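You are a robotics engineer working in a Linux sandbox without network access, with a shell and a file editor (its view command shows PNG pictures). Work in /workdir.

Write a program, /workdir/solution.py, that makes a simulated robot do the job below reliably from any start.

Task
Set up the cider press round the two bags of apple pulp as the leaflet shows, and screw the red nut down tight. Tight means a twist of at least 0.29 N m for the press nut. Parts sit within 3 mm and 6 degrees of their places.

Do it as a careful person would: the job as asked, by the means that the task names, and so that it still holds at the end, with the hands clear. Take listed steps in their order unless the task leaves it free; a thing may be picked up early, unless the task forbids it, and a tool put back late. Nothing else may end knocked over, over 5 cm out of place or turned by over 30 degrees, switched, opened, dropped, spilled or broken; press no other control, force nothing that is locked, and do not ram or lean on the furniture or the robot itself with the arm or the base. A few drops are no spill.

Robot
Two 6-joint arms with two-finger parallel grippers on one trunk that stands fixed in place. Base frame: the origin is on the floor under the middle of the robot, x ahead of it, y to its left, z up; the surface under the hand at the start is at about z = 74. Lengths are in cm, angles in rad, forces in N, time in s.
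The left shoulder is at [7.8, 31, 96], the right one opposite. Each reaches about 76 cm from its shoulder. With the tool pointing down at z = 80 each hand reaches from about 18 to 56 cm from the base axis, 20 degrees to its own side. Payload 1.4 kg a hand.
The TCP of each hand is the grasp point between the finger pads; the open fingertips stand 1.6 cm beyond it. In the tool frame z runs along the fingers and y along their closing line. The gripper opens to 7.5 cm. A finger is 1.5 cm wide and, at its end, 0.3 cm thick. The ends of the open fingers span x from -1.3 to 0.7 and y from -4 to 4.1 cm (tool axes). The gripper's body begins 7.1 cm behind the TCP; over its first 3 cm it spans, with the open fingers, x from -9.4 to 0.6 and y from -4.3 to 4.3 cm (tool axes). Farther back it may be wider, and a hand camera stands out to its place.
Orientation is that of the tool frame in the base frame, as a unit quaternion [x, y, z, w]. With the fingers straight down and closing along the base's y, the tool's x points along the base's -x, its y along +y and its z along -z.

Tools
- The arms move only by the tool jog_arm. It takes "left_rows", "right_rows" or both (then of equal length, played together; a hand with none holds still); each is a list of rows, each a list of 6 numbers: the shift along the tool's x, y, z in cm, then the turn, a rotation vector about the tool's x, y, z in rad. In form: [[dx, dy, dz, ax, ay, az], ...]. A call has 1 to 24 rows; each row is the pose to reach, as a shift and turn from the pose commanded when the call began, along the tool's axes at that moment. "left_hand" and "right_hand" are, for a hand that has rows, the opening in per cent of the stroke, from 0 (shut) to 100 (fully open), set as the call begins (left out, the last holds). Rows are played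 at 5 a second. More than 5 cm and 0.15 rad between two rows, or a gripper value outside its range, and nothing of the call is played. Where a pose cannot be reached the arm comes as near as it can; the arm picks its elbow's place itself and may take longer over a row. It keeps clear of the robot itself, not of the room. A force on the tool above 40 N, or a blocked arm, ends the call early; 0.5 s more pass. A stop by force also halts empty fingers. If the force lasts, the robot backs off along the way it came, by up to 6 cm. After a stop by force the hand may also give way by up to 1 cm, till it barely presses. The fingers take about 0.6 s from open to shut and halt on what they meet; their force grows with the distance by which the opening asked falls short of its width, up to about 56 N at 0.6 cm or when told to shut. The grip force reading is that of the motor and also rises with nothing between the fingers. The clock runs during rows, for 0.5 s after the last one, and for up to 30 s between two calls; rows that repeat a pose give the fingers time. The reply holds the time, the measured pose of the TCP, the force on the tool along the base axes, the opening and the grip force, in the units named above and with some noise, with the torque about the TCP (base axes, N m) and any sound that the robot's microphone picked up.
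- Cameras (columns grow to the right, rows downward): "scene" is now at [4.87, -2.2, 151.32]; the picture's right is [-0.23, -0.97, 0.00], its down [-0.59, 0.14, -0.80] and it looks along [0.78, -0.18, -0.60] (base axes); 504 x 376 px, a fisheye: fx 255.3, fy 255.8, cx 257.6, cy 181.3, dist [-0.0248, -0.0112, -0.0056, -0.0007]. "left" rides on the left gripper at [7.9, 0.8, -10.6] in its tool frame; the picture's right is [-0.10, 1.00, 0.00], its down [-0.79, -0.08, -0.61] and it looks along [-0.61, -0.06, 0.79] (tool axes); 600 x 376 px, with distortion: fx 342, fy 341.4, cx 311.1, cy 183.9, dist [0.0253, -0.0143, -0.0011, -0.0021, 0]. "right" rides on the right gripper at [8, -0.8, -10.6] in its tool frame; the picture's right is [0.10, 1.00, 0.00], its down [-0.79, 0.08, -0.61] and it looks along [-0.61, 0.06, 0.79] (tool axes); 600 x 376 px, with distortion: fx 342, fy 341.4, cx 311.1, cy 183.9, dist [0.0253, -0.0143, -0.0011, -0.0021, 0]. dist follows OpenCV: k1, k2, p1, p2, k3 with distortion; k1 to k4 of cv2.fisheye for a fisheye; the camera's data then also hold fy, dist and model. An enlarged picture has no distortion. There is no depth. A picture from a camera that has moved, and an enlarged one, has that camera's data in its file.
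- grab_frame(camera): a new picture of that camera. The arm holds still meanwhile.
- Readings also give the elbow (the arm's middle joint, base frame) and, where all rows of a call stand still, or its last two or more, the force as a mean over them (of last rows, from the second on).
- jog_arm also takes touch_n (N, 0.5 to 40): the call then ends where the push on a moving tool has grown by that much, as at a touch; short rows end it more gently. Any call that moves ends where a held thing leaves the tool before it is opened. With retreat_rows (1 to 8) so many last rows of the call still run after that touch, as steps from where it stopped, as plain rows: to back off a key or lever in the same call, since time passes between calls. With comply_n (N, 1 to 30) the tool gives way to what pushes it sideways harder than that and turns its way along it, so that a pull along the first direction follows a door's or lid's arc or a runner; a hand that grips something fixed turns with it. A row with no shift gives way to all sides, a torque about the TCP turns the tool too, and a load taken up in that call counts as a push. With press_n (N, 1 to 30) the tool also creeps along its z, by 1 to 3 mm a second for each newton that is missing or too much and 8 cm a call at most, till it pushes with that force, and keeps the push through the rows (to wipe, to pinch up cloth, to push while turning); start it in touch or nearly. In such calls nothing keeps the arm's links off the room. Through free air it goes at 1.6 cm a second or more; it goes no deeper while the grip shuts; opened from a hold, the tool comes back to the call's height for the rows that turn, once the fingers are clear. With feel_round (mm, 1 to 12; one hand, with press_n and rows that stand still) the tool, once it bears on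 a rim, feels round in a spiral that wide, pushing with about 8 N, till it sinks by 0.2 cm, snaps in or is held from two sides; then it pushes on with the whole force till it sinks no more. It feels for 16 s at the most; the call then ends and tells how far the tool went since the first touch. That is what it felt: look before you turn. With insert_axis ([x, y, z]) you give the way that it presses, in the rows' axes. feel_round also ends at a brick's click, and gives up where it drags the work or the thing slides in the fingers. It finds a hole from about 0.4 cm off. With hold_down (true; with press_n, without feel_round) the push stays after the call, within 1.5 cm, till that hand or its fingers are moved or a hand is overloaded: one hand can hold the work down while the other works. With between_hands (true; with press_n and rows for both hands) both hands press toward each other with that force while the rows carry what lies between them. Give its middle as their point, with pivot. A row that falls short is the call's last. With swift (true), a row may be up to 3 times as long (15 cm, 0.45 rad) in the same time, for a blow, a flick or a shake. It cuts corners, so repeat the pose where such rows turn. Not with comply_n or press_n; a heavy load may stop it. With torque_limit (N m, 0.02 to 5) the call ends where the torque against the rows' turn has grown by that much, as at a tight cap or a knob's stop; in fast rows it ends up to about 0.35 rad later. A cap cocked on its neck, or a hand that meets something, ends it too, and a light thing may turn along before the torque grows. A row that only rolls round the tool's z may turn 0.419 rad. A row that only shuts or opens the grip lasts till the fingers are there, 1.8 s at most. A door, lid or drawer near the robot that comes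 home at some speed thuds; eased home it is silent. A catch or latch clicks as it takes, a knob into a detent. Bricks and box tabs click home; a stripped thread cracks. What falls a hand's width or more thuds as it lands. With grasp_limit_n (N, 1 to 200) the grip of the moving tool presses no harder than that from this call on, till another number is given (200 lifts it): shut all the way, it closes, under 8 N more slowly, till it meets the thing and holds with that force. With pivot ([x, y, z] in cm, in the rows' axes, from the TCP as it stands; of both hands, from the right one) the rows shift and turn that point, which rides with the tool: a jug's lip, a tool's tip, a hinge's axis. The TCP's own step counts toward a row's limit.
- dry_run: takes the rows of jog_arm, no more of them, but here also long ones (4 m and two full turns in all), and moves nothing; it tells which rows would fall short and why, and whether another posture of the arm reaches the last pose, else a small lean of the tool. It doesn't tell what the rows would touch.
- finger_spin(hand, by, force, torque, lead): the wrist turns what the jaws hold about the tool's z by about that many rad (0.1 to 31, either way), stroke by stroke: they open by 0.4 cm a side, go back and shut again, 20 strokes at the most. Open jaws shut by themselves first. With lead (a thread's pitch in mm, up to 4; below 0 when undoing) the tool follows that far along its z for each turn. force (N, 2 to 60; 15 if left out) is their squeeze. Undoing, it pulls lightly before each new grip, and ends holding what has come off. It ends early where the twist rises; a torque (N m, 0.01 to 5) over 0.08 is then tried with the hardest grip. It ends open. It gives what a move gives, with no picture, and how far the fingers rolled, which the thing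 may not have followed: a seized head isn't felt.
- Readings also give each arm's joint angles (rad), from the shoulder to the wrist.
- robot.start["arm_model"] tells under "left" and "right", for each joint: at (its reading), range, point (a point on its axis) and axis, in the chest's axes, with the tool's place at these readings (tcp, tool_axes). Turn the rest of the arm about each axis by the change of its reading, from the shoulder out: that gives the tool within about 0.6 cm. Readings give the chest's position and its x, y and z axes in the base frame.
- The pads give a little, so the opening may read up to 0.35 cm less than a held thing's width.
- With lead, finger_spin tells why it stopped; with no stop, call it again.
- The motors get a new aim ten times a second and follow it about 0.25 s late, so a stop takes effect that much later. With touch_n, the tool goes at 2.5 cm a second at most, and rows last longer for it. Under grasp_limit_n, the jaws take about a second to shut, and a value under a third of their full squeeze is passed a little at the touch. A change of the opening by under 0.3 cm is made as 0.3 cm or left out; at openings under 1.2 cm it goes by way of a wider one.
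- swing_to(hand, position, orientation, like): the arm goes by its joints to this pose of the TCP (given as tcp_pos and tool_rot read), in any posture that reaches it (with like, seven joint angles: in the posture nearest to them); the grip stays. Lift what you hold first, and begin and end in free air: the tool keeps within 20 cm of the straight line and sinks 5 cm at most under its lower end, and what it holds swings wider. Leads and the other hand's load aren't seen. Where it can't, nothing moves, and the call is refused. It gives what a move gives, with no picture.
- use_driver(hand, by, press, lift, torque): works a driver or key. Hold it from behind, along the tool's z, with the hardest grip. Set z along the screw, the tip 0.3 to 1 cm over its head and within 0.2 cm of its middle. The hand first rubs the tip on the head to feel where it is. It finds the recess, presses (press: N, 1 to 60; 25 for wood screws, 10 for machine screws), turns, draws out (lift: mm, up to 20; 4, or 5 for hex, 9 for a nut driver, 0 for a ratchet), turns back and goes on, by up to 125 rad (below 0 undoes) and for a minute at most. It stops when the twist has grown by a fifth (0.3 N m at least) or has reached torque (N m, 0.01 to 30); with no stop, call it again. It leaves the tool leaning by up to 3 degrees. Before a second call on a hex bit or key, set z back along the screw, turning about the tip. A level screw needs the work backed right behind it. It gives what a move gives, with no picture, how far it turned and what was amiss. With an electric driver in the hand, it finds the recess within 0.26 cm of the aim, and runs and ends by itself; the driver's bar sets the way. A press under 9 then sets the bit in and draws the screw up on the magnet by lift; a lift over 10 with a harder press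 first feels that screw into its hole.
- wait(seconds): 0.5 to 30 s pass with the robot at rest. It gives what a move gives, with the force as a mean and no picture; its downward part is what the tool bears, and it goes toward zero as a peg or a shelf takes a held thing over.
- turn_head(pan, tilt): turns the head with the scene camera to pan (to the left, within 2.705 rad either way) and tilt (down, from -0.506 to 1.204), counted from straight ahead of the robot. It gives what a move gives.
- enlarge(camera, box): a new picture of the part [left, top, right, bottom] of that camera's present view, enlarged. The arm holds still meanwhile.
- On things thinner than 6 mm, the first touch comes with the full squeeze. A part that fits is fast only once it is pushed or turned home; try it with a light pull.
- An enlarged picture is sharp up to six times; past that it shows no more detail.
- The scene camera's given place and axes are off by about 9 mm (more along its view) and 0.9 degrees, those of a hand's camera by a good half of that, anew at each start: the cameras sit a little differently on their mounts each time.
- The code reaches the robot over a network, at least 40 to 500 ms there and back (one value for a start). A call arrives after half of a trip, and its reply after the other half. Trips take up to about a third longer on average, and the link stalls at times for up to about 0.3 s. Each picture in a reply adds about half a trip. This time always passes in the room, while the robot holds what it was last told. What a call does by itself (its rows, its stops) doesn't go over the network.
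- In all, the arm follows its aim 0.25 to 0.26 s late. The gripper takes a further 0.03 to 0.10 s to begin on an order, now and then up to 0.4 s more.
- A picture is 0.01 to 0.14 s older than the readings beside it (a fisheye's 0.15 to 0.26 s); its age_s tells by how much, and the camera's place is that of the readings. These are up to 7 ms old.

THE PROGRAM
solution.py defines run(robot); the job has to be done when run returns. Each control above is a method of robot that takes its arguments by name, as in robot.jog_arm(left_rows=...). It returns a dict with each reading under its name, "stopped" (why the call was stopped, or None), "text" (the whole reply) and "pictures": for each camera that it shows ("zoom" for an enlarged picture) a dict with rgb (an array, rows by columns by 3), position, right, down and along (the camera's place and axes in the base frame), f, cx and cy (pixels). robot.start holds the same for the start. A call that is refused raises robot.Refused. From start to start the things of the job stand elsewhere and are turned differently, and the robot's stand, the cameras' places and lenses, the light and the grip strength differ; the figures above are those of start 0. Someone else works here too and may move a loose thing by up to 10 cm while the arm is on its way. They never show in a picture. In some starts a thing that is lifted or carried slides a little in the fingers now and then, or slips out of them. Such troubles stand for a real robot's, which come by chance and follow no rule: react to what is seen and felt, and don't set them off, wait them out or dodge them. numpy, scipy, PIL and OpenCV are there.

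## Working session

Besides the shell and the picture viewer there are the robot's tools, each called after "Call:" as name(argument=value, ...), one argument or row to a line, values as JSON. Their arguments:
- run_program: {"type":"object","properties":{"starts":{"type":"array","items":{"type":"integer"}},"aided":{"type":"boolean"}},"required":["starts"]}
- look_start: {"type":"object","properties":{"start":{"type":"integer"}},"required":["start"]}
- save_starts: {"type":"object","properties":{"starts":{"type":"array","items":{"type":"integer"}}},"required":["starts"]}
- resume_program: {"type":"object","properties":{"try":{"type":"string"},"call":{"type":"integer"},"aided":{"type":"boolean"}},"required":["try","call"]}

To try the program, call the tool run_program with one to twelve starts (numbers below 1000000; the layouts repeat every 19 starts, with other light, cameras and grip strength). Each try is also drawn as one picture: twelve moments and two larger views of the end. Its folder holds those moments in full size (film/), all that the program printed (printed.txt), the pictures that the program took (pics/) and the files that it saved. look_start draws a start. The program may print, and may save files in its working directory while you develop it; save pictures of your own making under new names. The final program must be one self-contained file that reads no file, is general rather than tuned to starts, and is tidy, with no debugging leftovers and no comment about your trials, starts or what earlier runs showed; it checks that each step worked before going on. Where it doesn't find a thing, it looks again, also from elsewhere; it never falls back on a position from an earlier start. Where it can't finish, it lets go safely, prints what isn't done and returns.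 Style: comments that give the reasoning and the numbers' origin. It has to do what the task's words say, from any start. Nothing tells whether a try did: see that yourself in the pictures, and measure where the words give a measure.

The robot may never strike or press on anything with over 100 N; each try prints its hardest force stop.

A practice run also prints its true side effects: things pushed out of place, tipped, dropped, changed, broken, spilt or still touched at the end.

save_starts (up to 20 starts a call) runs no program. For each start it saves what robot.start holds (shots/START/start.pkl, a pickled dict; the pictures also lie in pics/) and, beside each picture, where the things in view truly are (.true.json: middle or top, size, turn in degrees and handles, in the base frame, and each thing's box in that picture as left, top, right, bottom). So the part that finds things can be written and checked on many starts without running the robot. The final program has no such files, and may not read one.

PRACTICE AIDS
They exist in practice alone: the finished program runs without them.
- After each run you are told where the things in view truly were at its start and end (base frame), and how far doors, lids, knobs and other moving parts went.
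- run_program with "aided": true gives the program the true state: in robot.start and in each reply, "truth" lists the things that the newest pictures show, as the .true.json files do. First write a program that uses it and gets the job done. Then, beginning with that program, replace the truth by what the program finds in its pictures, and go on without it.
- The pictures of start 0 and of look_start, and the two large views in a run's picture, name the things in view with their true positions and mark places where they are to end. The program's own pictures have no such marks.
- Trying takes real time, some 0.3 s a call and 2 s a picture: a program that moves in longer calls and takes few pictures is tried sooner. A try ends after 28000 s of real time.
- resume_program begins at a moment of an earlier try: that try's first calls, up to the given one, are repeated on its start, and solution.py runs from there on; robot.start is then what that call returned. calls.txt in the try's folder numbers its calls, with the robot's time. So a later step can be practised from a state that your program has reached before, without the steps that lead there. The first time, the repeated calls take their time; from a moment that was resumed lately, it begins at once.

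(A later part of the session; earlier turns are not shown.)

View /workdir/pics/m.png

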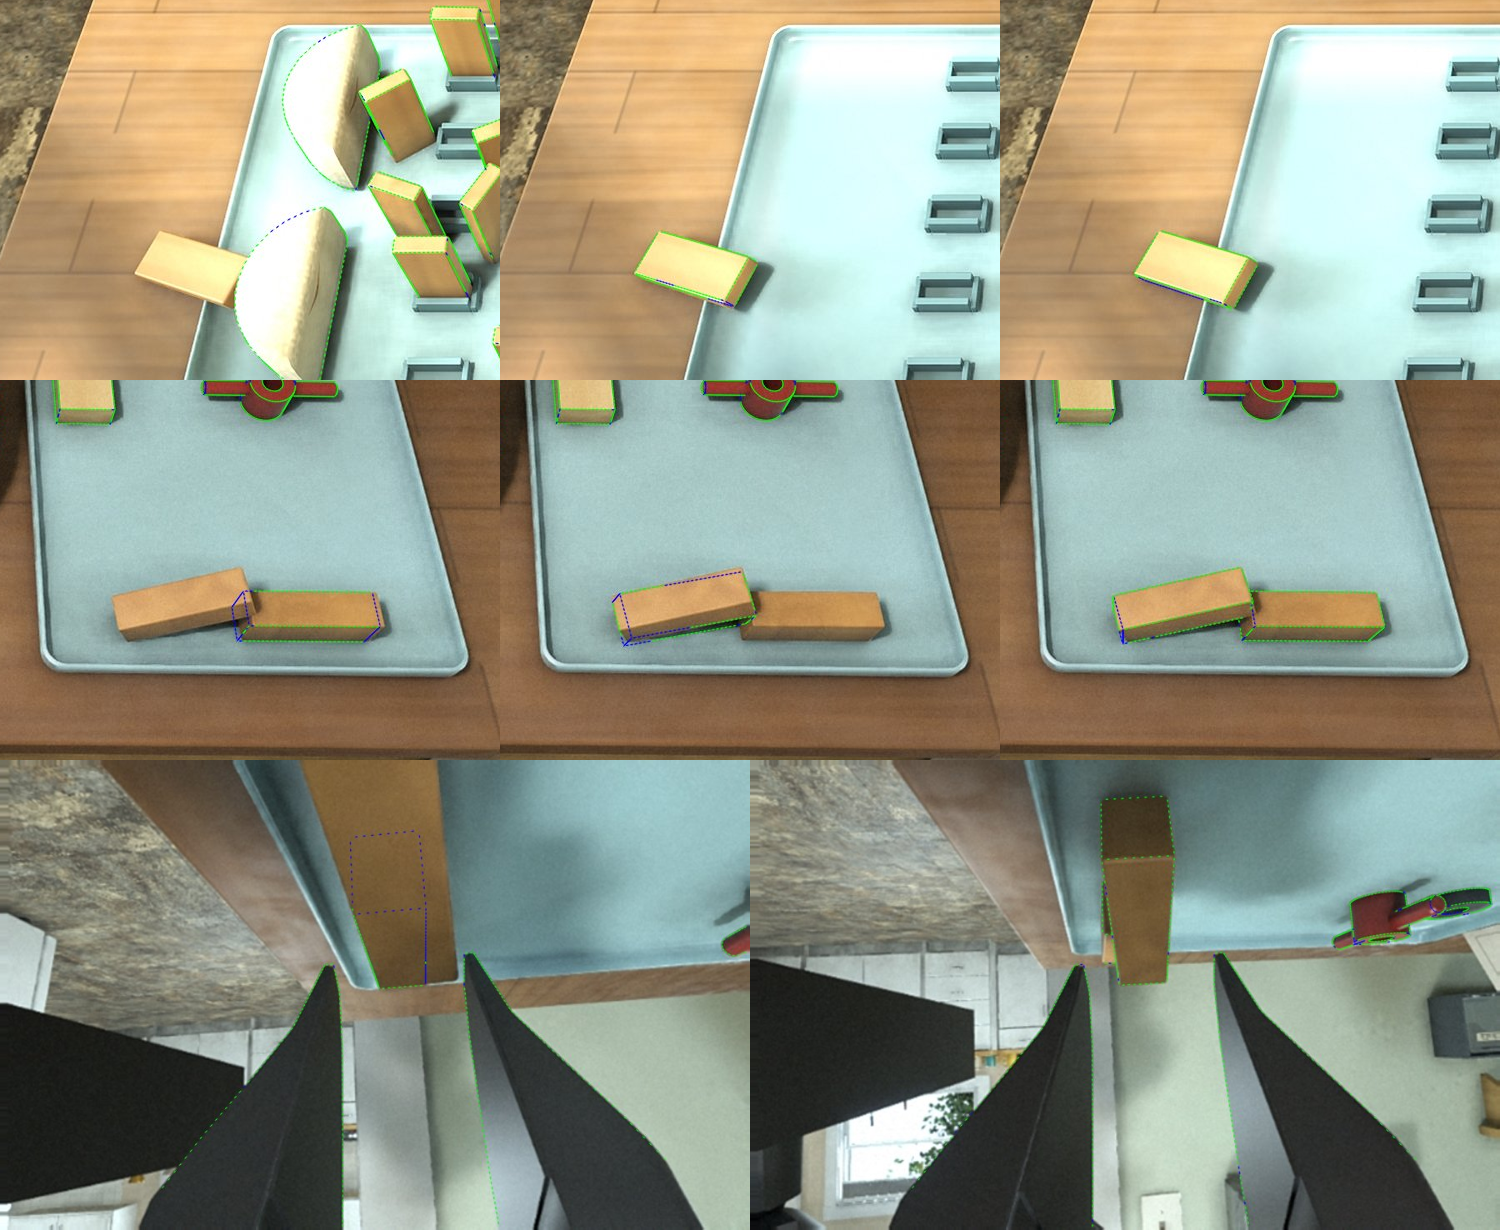

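```bash
cd /workdir && for n in 60 64 58; do echo "=== $n"; grep -n -B5 -A2 "^Trouble" runs/028_start$n/log.txt | grep -v "lag\|^--\| [lr] 0.00 \|== rec" | cut -c1-200; done
```

```text
=== 60
97-plan stave left 3.0 3.0 0 [37.05 32.79 78.9 ] -> [53.94  1.57 81.8 ] True
98-  L37 c311 t642 l 0.89 0.82 hand [-0.04  0.11  0.02  0.07 -0.04  0.04] stave [-0.12  0.03  0.14  0.   -0.01  0.17] [0.11 0.08 0.26]
99-  L38 c313 t646 l 0.86 0.76 hand [-0.01  0.01 -0.    0.06 -0.04  0.03] stave [ 0.02 -0.03  0.04  0.01  0.    0.07] [0.08 0.07 0.21]
100-   gripped 1.12 of 1.20 lean 36 [0.08 0.   0.01 0.   0.11 0.  ]
101-  L39 c327 t678 l 0.65 0.47 hand [-0.26  0.42 -0.3  -0.31  0.1  -0.04] stave [ 0.06 -0.01 -0.    0.03 -0.12 -0.02] [0.02 0.04 0.12]
102:Trouble: the things round the hand aren't where they were seen
104-  L40 c337 survey 20 things 2s pan [46.83  2.16] -94.6 weak []
105-plan stave left 6.1 6.1 0 [22.46 47.62 97.25] -> [53.93  1.58 81.8 ] True
106-  L41 c342 t710 l 0.68 0.48 hand [-0.25  0.52 -0.29 -0.38 -0.06 -0.17] stave [ 0.   -0.01 -0.04 -0.02 -0.14 -0.13] [0.02 0.06 0.17]
107:Trouble: the things round the hand aren't where they were seen
109-  L42 c352 survey 20 things 3s pan [46.83  2.16] -94.6 weak []
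250-   lower -> 1.86 (end -0.10 entry 1.57) [-0.39 -0.03 -1.86  0.12  1.64 -0.05] [ 0.9 -1.2 11.7]
251:Trouble: the stave doesn't go down into its place
253-  L65 c642 survey 20 things 3s pan [46.85  2.16] -94.7 weak []
327-   lower -> 1.89 (end -0.10 entry 1.57) [-0.41  0.22 -1.89  0.13  1.92  0.48] [-0.3 -0.2 13.6]
328:Trouble: the stave doesn't go down into its place
330-  L73 c798 survey 20 things 2s pan [46.87  2.15] -94.8 weak []
410-   lower -> 0.56 (end -0.10 entry 1.57) [-0.04  0.03 -0.56 -0.24 -0.17  0.14] [ 1.  -0.7  3.8]
411:Trouble: the stave doesn't go down into its place
413-  L81 c972 survey 20 things 13s pan [46.88  2.15] -94.9 weak []
=== 64
12-== state 34 fill bag real 305 cpu 49
13-plan bag left 6.3 6.3 0 [42.87 23.72 77.65] -> [ 50.83 -14.35  80.58] True
14-  L8 c39 t108 l 0.89 0.79 hand [ 0.08 -0.25  0.09  0.27  0.1  -0.08] bag [-0.15  0.04  0.13 -0.01 -0.08 -1.16] [0.2  0.09 0.12]
15-  L9 c41 t111 l 0.92 0.74 hand [ 0.04 -0.15 -0.03  0.09 -0.03 -0.01] bag [-0.27 -0.01  0.09  0.01 -0.01 -0.98] [0.14 0.07 0.09]
16:Trouble: the fingers didn't close on the bag
18-  L10 c59 survey 20 things 30s pan [ 47.44 -14.51] -87.2 weak [('bag', array([56., 23., 78.]), np.float64(0.53))]
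=== 58
50-  L18 c147 t374 l 1.00 0.89 hand [-0.05 -0.14 -0.01  0.14 -0.05  0.06] bag [ 0.07 -0.13 -0.   -0.12  0.12 -0.26] [0.02 0.03 0.07]
51-   rests [ 0.07 -0.13 -0.   -0.12  0.12 -0.26]
52-plan bag right 5.7 5.7 0 [31.09 -8.31 77.25] -> [45.16 -0.13 80.58] True
53-  L19 c155 t402 r 0.57 0.89 hand [-0.02 -0.18 -0.05  0.19 -0.13  0.09] bag [-0.08 -0.5   0.02  0.1  -0.03  0.42] [0.18 0.08 0.1 ]
54-  L20 c160 t413 r 0.54 0.92 hand [-0.04 -0.03 -0.1   0.15 -0.   -0.1 ] bag [ 0.05 -0.01 -0.02  0.01 -0.02 -0.22] [0.18 0.07 0.13]
55:Trouble: the bag isn't where it was seen
57-  L21 c171 survey 20 things 10s pan [48.58 -0.06] -88.8 weak []
558-   turn 0.45 [ 0.06 -0.02 -0.27 -0.    0.01 -0.01] [-1.1 -1.9  2.4] [-0.02 -0.2   0.05] None
559-   turn 0.91 [ 0.03  0.07 -0.27  0.01  0.01 -0.02] [-2.3 -1.   1.6] [-0.09 -0.54  0.07] None
560-   turn 1.36 [ 0.    0.12 -0.35  0.02  0.02 -0.02] [-1.4 -0.8  0.4] [-0.28 -0.23  0.04] None
561-   turn 1.82 [-0.04  0.17 -0.43  0.02  0.01 -0.02] [0.8 0.6 0.8] [-0.48  0.05  0.06] None
562-   turn 2.27 [-0.04  0.07 -0.37  0.02  0.01 -0.02] [ 0.5 -0.5 -0.7] [-0.58  0.04  0.02] None
563:Trouble: the right arm can't reach there
565-  L147 c1386 survey 20 things 2s pan [46.47 -0.04] -87.1 weak []
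602-   turn 0.49 [-0.04 -0.11 -0.31 -0.    0.01 -0.02] [-0.6 -0.2 -1. ] [-0.13 -0.03  0.07] None
603-   turn 0.98 [-0.03 -0.17 -0.25 -0.   -0.   -0.01] [-2.5  1.   1.1] [-0.09 -0.07  0.07] None
604-   turn 1.47 [-0.05 -0.2  -0.36  0.    0.   -0.02] [ 0.7 -1.9 -0.1] [0.18 0.21 0.06] None
605-   turn 1.95 [-0.12 -0.21 -0.4  -0.    0.   -0.01] [0.6 0.  0.3] [-0.31  0.24  0.02] None
606-   turn 2.44 [-0.13 -0.13 -0.33 -0.    0.01 -0.01] [-3.   0.1  0.6] [-0.19  0.04  0.05] None
607:Trouble: the left arm can't reach there
609-  L158 c1499 survey 20 things 5s pan [46.47 -0.04] -87.2 weak []
613-   turn 0.45 [-0.    0.01 -0.22 -0.01  0.   -0.02] [-1.7 -3.6  2.6] [ 0.11 -0.14  0.07] None
614-   turn 0.91 [ 0.04  0.06 -0.28 -0.    0.01 -0.01] [-5.2 -4.7  3.5] [ 0.07 -0.09 -0.02] None
615-   turn 1.36 [-0.02  0.19 -0.39  0.    0.01  0.01] [-3.1 -1.8  1.6] [-0.05  0.03  0.01] None
616-   turn 1.82 [ 0.03  0.17 -0.41  0.    0.01  0.  ] [-2.7 -3.1  1.6] [0.11 0.16 0.05] None
617-   turn 2.27 [-0.02  0.23 -0.42  0.01  0.   -0.01] [-2.5 -2.5 -0.4] [ 0.08 -0.19  0.05] None
618:Trouble: the right arm can't reach there
620-  L161 c1530 survey 20 things 6s pan [46.47 -0.04] -87.2 weak []
```

```bash
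cd /workdir && sed -n 109,114p runs/028_start60/log.txt | cut -c1-200; grep -n "lower ->\|^  L[4-8]" runs/028_start60/log.txt | sed -n 3,50p | cut -c1-180; python3 - <<'E'
import cv2,numpy as np
r=lambda n,k:cv2.imread(f'runs/028_start{n}/L{k:03d}.jpg')
cv2.imwrite('pics/m.png',np.vstack([r(60,39),r(60,60),r(64,9),r(58,20)]))
E
```

```text
  L42 c352 survey 20 things 3s pan [46.83  2.16] -94.6 weak []
plan stave left 10.0 10.0 0 [22.53 47.77 96.73] -> [53.93  1.58 81.8 ] True
  L43 c359 t751 l 0.79 0.85 hand [-0.38  0.79 -0.12 -0.14 -0.   -0.07] stave [ 0.02  0.01 -0.05  0.03  0.03 -0.24] [0.02 0.08 0.07]
  L44 c364 t758 l 0.83 0.88 hand [ 0.07 -0.32 -0.    0.15  0.01  0.18] stave [ 0.02  0.01  0.03  0.14  0.01 -0.05] [0.02 0.1  0.06]
     1.69 1.86 lag 0.17 [-0.01  0.05] [-0.3  0.4  0. ] 
     1.44 1.63 lag 0.19 [0.01 0.  ] [-0.5  0.7 -0.5] 
10:  L6 c31 t82 r 0.00 0.87 hand [-0.61  0.24 -0.04 -0.22 -0.09 -0.12]
11:  L7 c34 t88 r 0.00 0.89 hand [ 0.34  0.18  0.41  0.23  0.8  -0.38]
13:  L8 c37 t95 r 0.83 0.90 hand [-0.06 -0.07  0.01  0.07  0.05  0.02] pan [ 0.05 -0.04 -0.    0.    0.   -0.14] [0.14 0.11 0.  ]
30:   lower -> -0.05 (end -0.70 entry -inf) [-0.13 -0.    0.05 -0.08  0.23  0.18] [0.4 0.  2.9]
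49:   lower -> 0.43 (end 0.47 entry -inf) [ 0.01  0.01 -0.42  0.58  0.21 -0.14] [-1.7  0.5 -2. ]
73:   lower -> 0.44 (end -0.70 entry -inf) [-0.26 -0.08 -0.43 -0.56  0.78 -0.09] [-1.5 -1.  -1.8]
91:   lower -> 0.27 (end 0.47 entry -inf) [-0.05  0.04 -0.27 -0.23 -0.46  0.43] [-0.6 -0.6 -2.8]
104:  L40 c337 survey 20 things 2s pan [46.83  2.16] -94.6 weak []
106:  L41 c342 t710 l 0.68 0.48 hand [-0.25  0.52 -0.29 -0.38 -0.06 -0.17] stave [ 0.   -0.01 -0.04 -0.02 -0.14 -0.13] [0.02 0.06 0.17]
109:  L42 c352 survey 20 things 3s pan [46.83  2.16] -94.6 weak []
111:  L43 c359 t751 l 0.79 0.85 hand [-0.38  0.79 -0.12 -0.14 -0.   -0.07] stave [ 0.02  0.01 -0.05  0.03  0.03 -0.24] [0.02 0.08 0.07]
112:  L44 c364 t758 l 0.83 0.88 hand [ 0.07 -0.32 -0.    0.15  0.01  0.18] stave [ 0.02  0.01  0.03  0.14  0.01 -0.05] [0.02 0.1  0.06]
125:   lower -> -0.10 (end -0.10 entry 1.57) [ 0.03  0.17  0.1   0.9  -0.89  0.02] [1.7 0.2 3.1]
126:  L45 c387 t793 l 0.84 0.88 hand [ 0.1   0.28  0.04 -0.14  0.1   0.05] stave [ 0.12 -0.01  0.02  0.16  0.05  0.41] [0.03 0.08 0.06]
131:  L46 c392 t812 l 0.86 0.84 hand [ 0.07 -0.14  0.07 -0.07 -0.05  0.18] stave [ 0.16 -0.    0.15  0.07 -0.   -0.46] [0.22 0.07 0.21]
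132:  L47 c395 t817 l 0.91 0.81 hand [ 0.02  0.08 -0.05  0.   -0.17 -0.08] stave [-0.01  0.03  0.07 -0.14  0.02  0.83] [0.18 0.05 0.15]
134:  L48 c407 t839 l 0.83 0.81 hand [ 0.2   0.21 -0.02  0.   -0.16 -0.17] stave [-0.32  0.02 -0.06  0.03  0.32  0.06] [0.03 0.01 0.04]
135:  L49 c415 t850 l 0.80 0.83 hand [ 0.02  0.12 -0.01 -0.06 -0.12 -0.07] stave [-0.03  0.   -0.02  0.07 -0.19  0.21] [0.02 0.01 0.04]
149:   lower -> -0.11 (end -0.10 entry 1.57) [-0.09  0.04  0.11 -0.37  0.1  -0.  ] [ 1.  -0.6  3.7]
150:  L50 c436 t882 l 0.90 0.84 hand [-0.08 -0.13  0.05  0.14 -0.09 -0.01] stave [-0.03 -0.07 -0.01 -0.3  -0.23  0.16] [0.03 0.02 0.05]
155:  L51 c441 t902 l 1.00 0.88 hand [ 0.06 -0.08 -0.04 -0.07 -0.04  0.14] stave [ 0.15  0.07 -0.13 -0.16  0.02 -0.58] [0.19 0.1  0.21]
156:  L52 c444 t907 l 0.79 0.92 hand [-0.01  0.02 -0.01 -0.07 -0.11 -0.  ] stave [-0.1  -0.08  0.13 -0.1   0.02 -0.31] [0.17 0.09 0.16]
158:  L53 c458 t931 l 0.91 0.83 hand [-0.06  0.15  0.07  0.05 -0.22 -0.07] stave [-0.03  0.01 -0.1   0.14 -0.35 -0.18] [0.03 0.01 0.05]
159:  L54 c461 t937 l 0.89 0.78 hand [-0.01  0.05 -0.03  0.13 -0.08 -0.03] stave [-0.    0.   -0.    0.01 -0.03 -0.19] [0.03 0.01 0.05]
169:   lower -> -0.10 (end -0.10 entry 1.57) [ 0.08 -0.04  0.1  -0.29  0.19 -0.4 ] [ 1.1 -0.6  3.8]
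170:  L55 c481 t968 l 0.96 0.79 hand [-0.05 -0.05  0.07 -0.06 -0.07 -0.03] stave [-0.12 -0.04  0.02 -0.09 -0.05 -0.19] [0.04 0.02 0.06]
175:  L56 c484 t988 l 0.99 0.85 hand [-0.03 -0.04 -0.02 -0.01 -0.25  0.02] stave [ 0.06  0.04  0.05  0.04  0.01 -1.11] [0.14 0.07 0.18]
176:  L57 c486 t993 l 1.00 0.85 hand [ 0.02 -0.01 -0.01 -0.07 -0.15 -0.05] stave [ 0.14 -0.01  0.2   0.08  0.04 -0.29] [0.12 0.05 0.14]
178:  L58 c498 t1016 l 0.62 0.84 hand [-0.1  -0.05  0.04  0.11 -0.07 -0.01] stave [-0.01 -0.05 -0.03 -0.29  0.27 -0.13] [0.12 0.02 0.09]
179:  L59 c501 t1021 l 0.66 0.85 hand [-0.08  0.07 -0.04 -0.02  0.01 -0.06] stave [ 0.08  0.    0.04  0.04 -0.34 -0.34] [0.14 0.02 0.1 ]
190:   lower -> 1.73 (end -0.10 entry 1.57) [-0.15  0.05 -1.73  0.13  1.01  0.42] [ 3.3 -2.6  6.8]
191:  L60 c521 t1054 l 0.79 0.86 hand [ 0.02 -0.06 -0.01 -0.04 -0.1   0.06] stave [ 0.31 -0.02  0.17  0.08 -1.22 -0.37] [0.1  0.02 0.1 ]
202:   lower -> 1.81 (end -0.10 entry 1.57) [-0.09  0.12 -1.81  0.1   1.17  0.16] [ 3.3 -2.   7.1]
203:  L61 c541 t1089 l 0.67 0.83 hand [-0.02 -0.01 -0.02  0.05 -0.05 -0.02] stave [ 0.05 -0.01  0.06 -0.01  0.04 -0.12] [0.13 0.03 0.1 ]
214:   lower -> 1.86 (end -0.10 entry 1.57) [-0.02  0.02 -1.86 -0.54  0.5   0.07] [ 0.3 -0.6 10.7]
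215:  L62 c565 t1128 l 0.73 0.84 hand [-0.04 -0.   -0.06 -0.08 -0.08  0.02] stave [ 0.04 -0.01  0.03 -0.05 -0.15 -0.11] [0.14 0.04 0.1 ]
226:   lower -> 1.78 (end -0.10 entry 1.57) [-0.14  0.09 -1.78  0.88  1.73  0.11] [ 0.2 -0.1 12. ]
227:  L63 c591 t1174 l 0.77 0.88 hand [ 0.17 -0.2   0.01  0.19  0.14  0.07] stave [ 0.08 -0.01  0.05  0.04 -0.04  0.46] [0.13 0.02 0.1 ]
238:   lower -> 1.83 (end -0.10 entry 1.57) [ 0.33  0.09 -1.83 -0.14  0.58  0.42] [-3.2 -1.6 11.4]
239:  L64 c612 t1209 l 0.71 0.85 hand [ 0.02 -0.11 -0.1   0.21  0.06  0.12] stave [ 0.1  -0.01  0.06  0.08 -0.65 -0.08] [0.14 0.03 0.1 ]
250:   lower -> 1.86 (end -0.10 entry 1.57) [-0.39 -0.03 -1.86  0.12  1.64 -0.05] [ 0.9 -1.2 11.7]
253:  L65 c642 survey 20 things 3s pan [46.85  2.16] -94.7 weak []
255:  L66 c652 t1282 l 0.79 0.83 hand [-0.02 -0.11  0.06  0.06 -0.08  0.08] stave [-0.01  0.01 -0.01  0.    0.1  -0.23] [0.14 0.02 0.1 ]
256:  L67 c656 t1289 l 0.89 0.83 hand [-0.15  0.15 -0.08 -0.01 -0.03 -0.11] stave [-0.14  0.   -0.07  0.14  0.58  0.48] [0.12 0.02 0.1 ]
267:   lower -> 1.81 (end -0.10 entry 1.57) [-0.15  0.02 -1.81  0.72  1.7   0.2 ] [-1.7  0.7 10.3]
268:  L68 c678 t1324 l 0.85 0.84 hand [-0.   -0.07 -0.07  0.07 -0.09  0.08] stave [ 0.03 -0.    0.02 -0.15 -0.15 -0.27] [0.14 0.03 0.1 ]
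279:   lower -> 1.82 (end -0.10 entry 1.57) [-0.13  0.11 -1.82  0.05  0.31  0.33] [-2.7  0.2 15.4]
280:  L69 c699 t1358 l 0.74 0.85 hand [ 0.01 -0.01 -0.11 -0.05 -0.05  0.07] stave [ 0.08 -0.    0.04  0.   -0.69 -0.03] [0.15 0.01 0.1 ]Traceback (most recent call last):
  File "<stdin>", line 3, in <module>
    return _nx.concatenate(arrs, 0, dtype=dtype, casting=casting)
           ~~~~~~~~~~~~~~~^^^^^^^^^^^^^^^^^^^^^^^^^^^^^^^^^^^^^^^
ValueError: all the input array dimensions except for the concatenation axis must match exactly, but along dimension 1, the array at index 0 has size 1464 and the array at index 2 has size 900
```

View /workdir/pics/m.png

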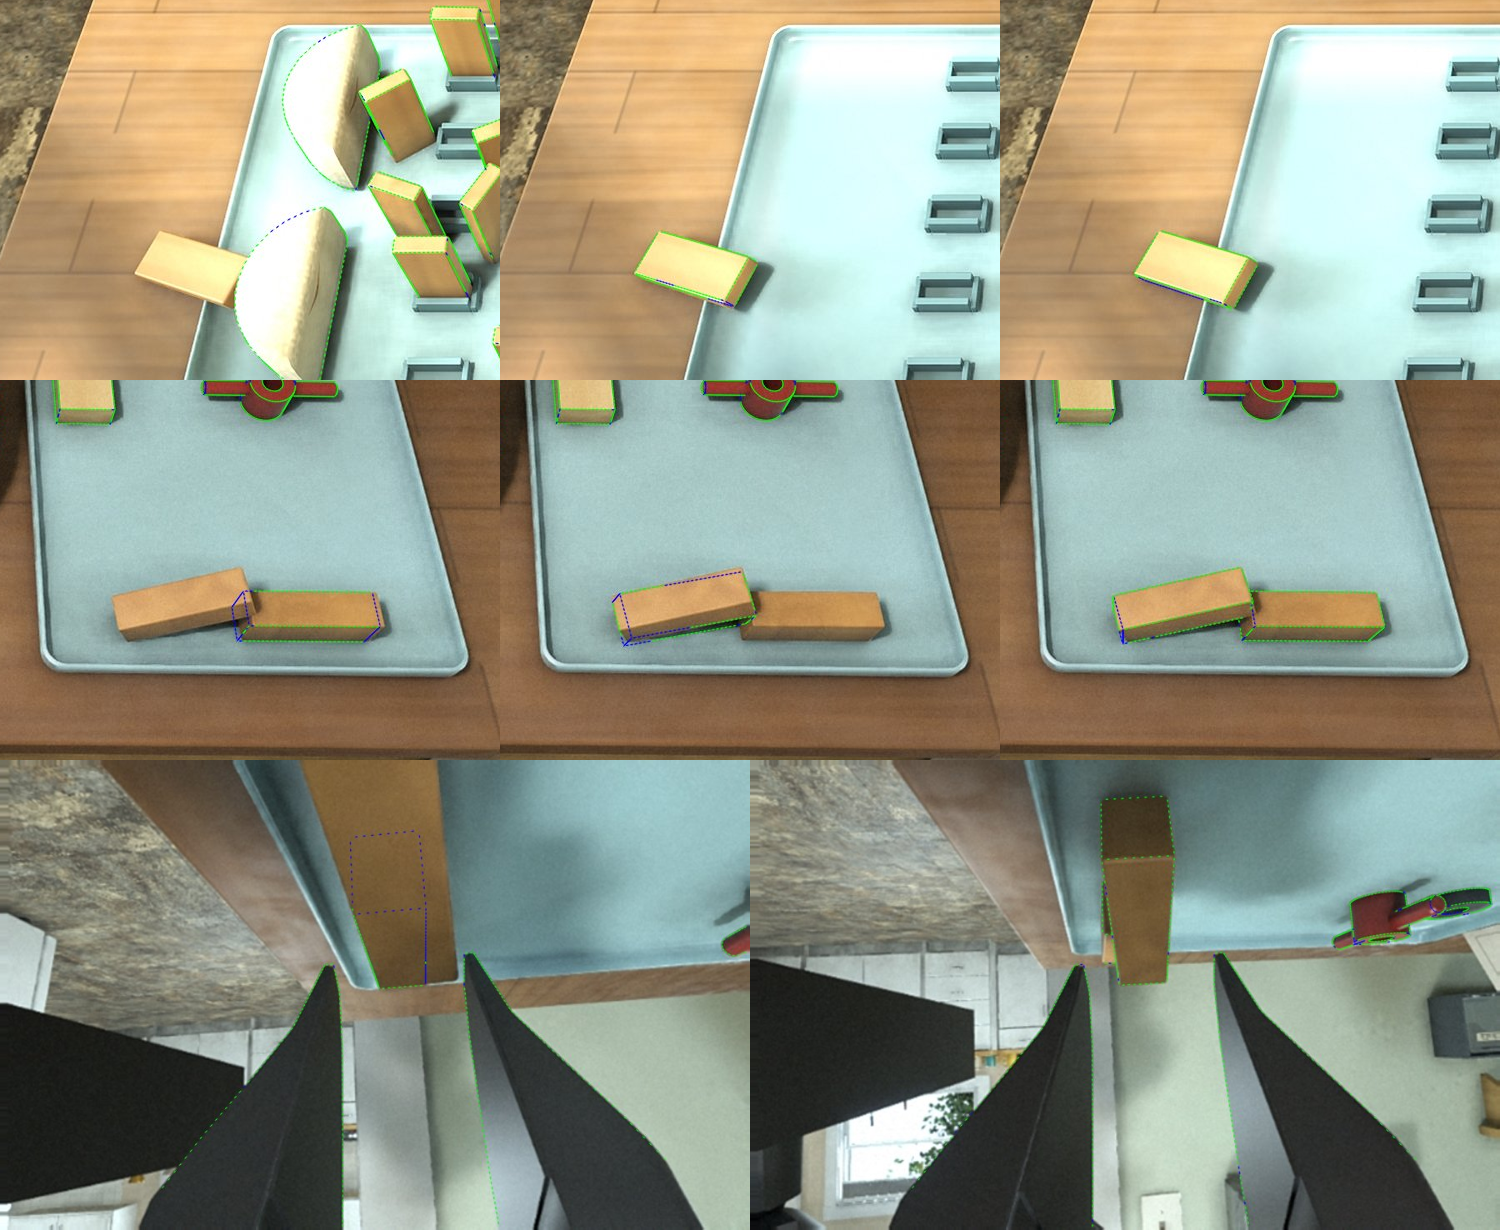

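```bash
cd /workdir && ls && wc -l src/*.py && ls runs | tail -30 && free -m
```

```text
build.py
data
dev.py
exp
mont.py
pics
runs
shots
solution.py
src
start0
tab.py
   302 src/a_geom.py
   293 src/b_view.py
   224 src/c_parts.py
   345 src/d_survey.py
   299 src/e_arm.py
   282 src/f_plan.py
   219 src/g_bench.py
   271 src/h_work.py
   135 src/i_job.py
  2370 total
020_start6
021_start12
022_start6
023_start3
023_start5
024_start12
024_start17
024_start6
025_start40
025_start42
025_start44
025_start46
025_start47
025_start49
025_start54
025_start55
026_start18
027_start18
028_start57
028_start58
028_start6
028_start60
028_start62
028_start64
028_start67
028_start68
028_start70
028_start71
028_start72
028_start75
               total        used        free      shared  buff/cache   available
Mem:            3984         341        3424          13         452        3643
Swap:              0           0           0
```

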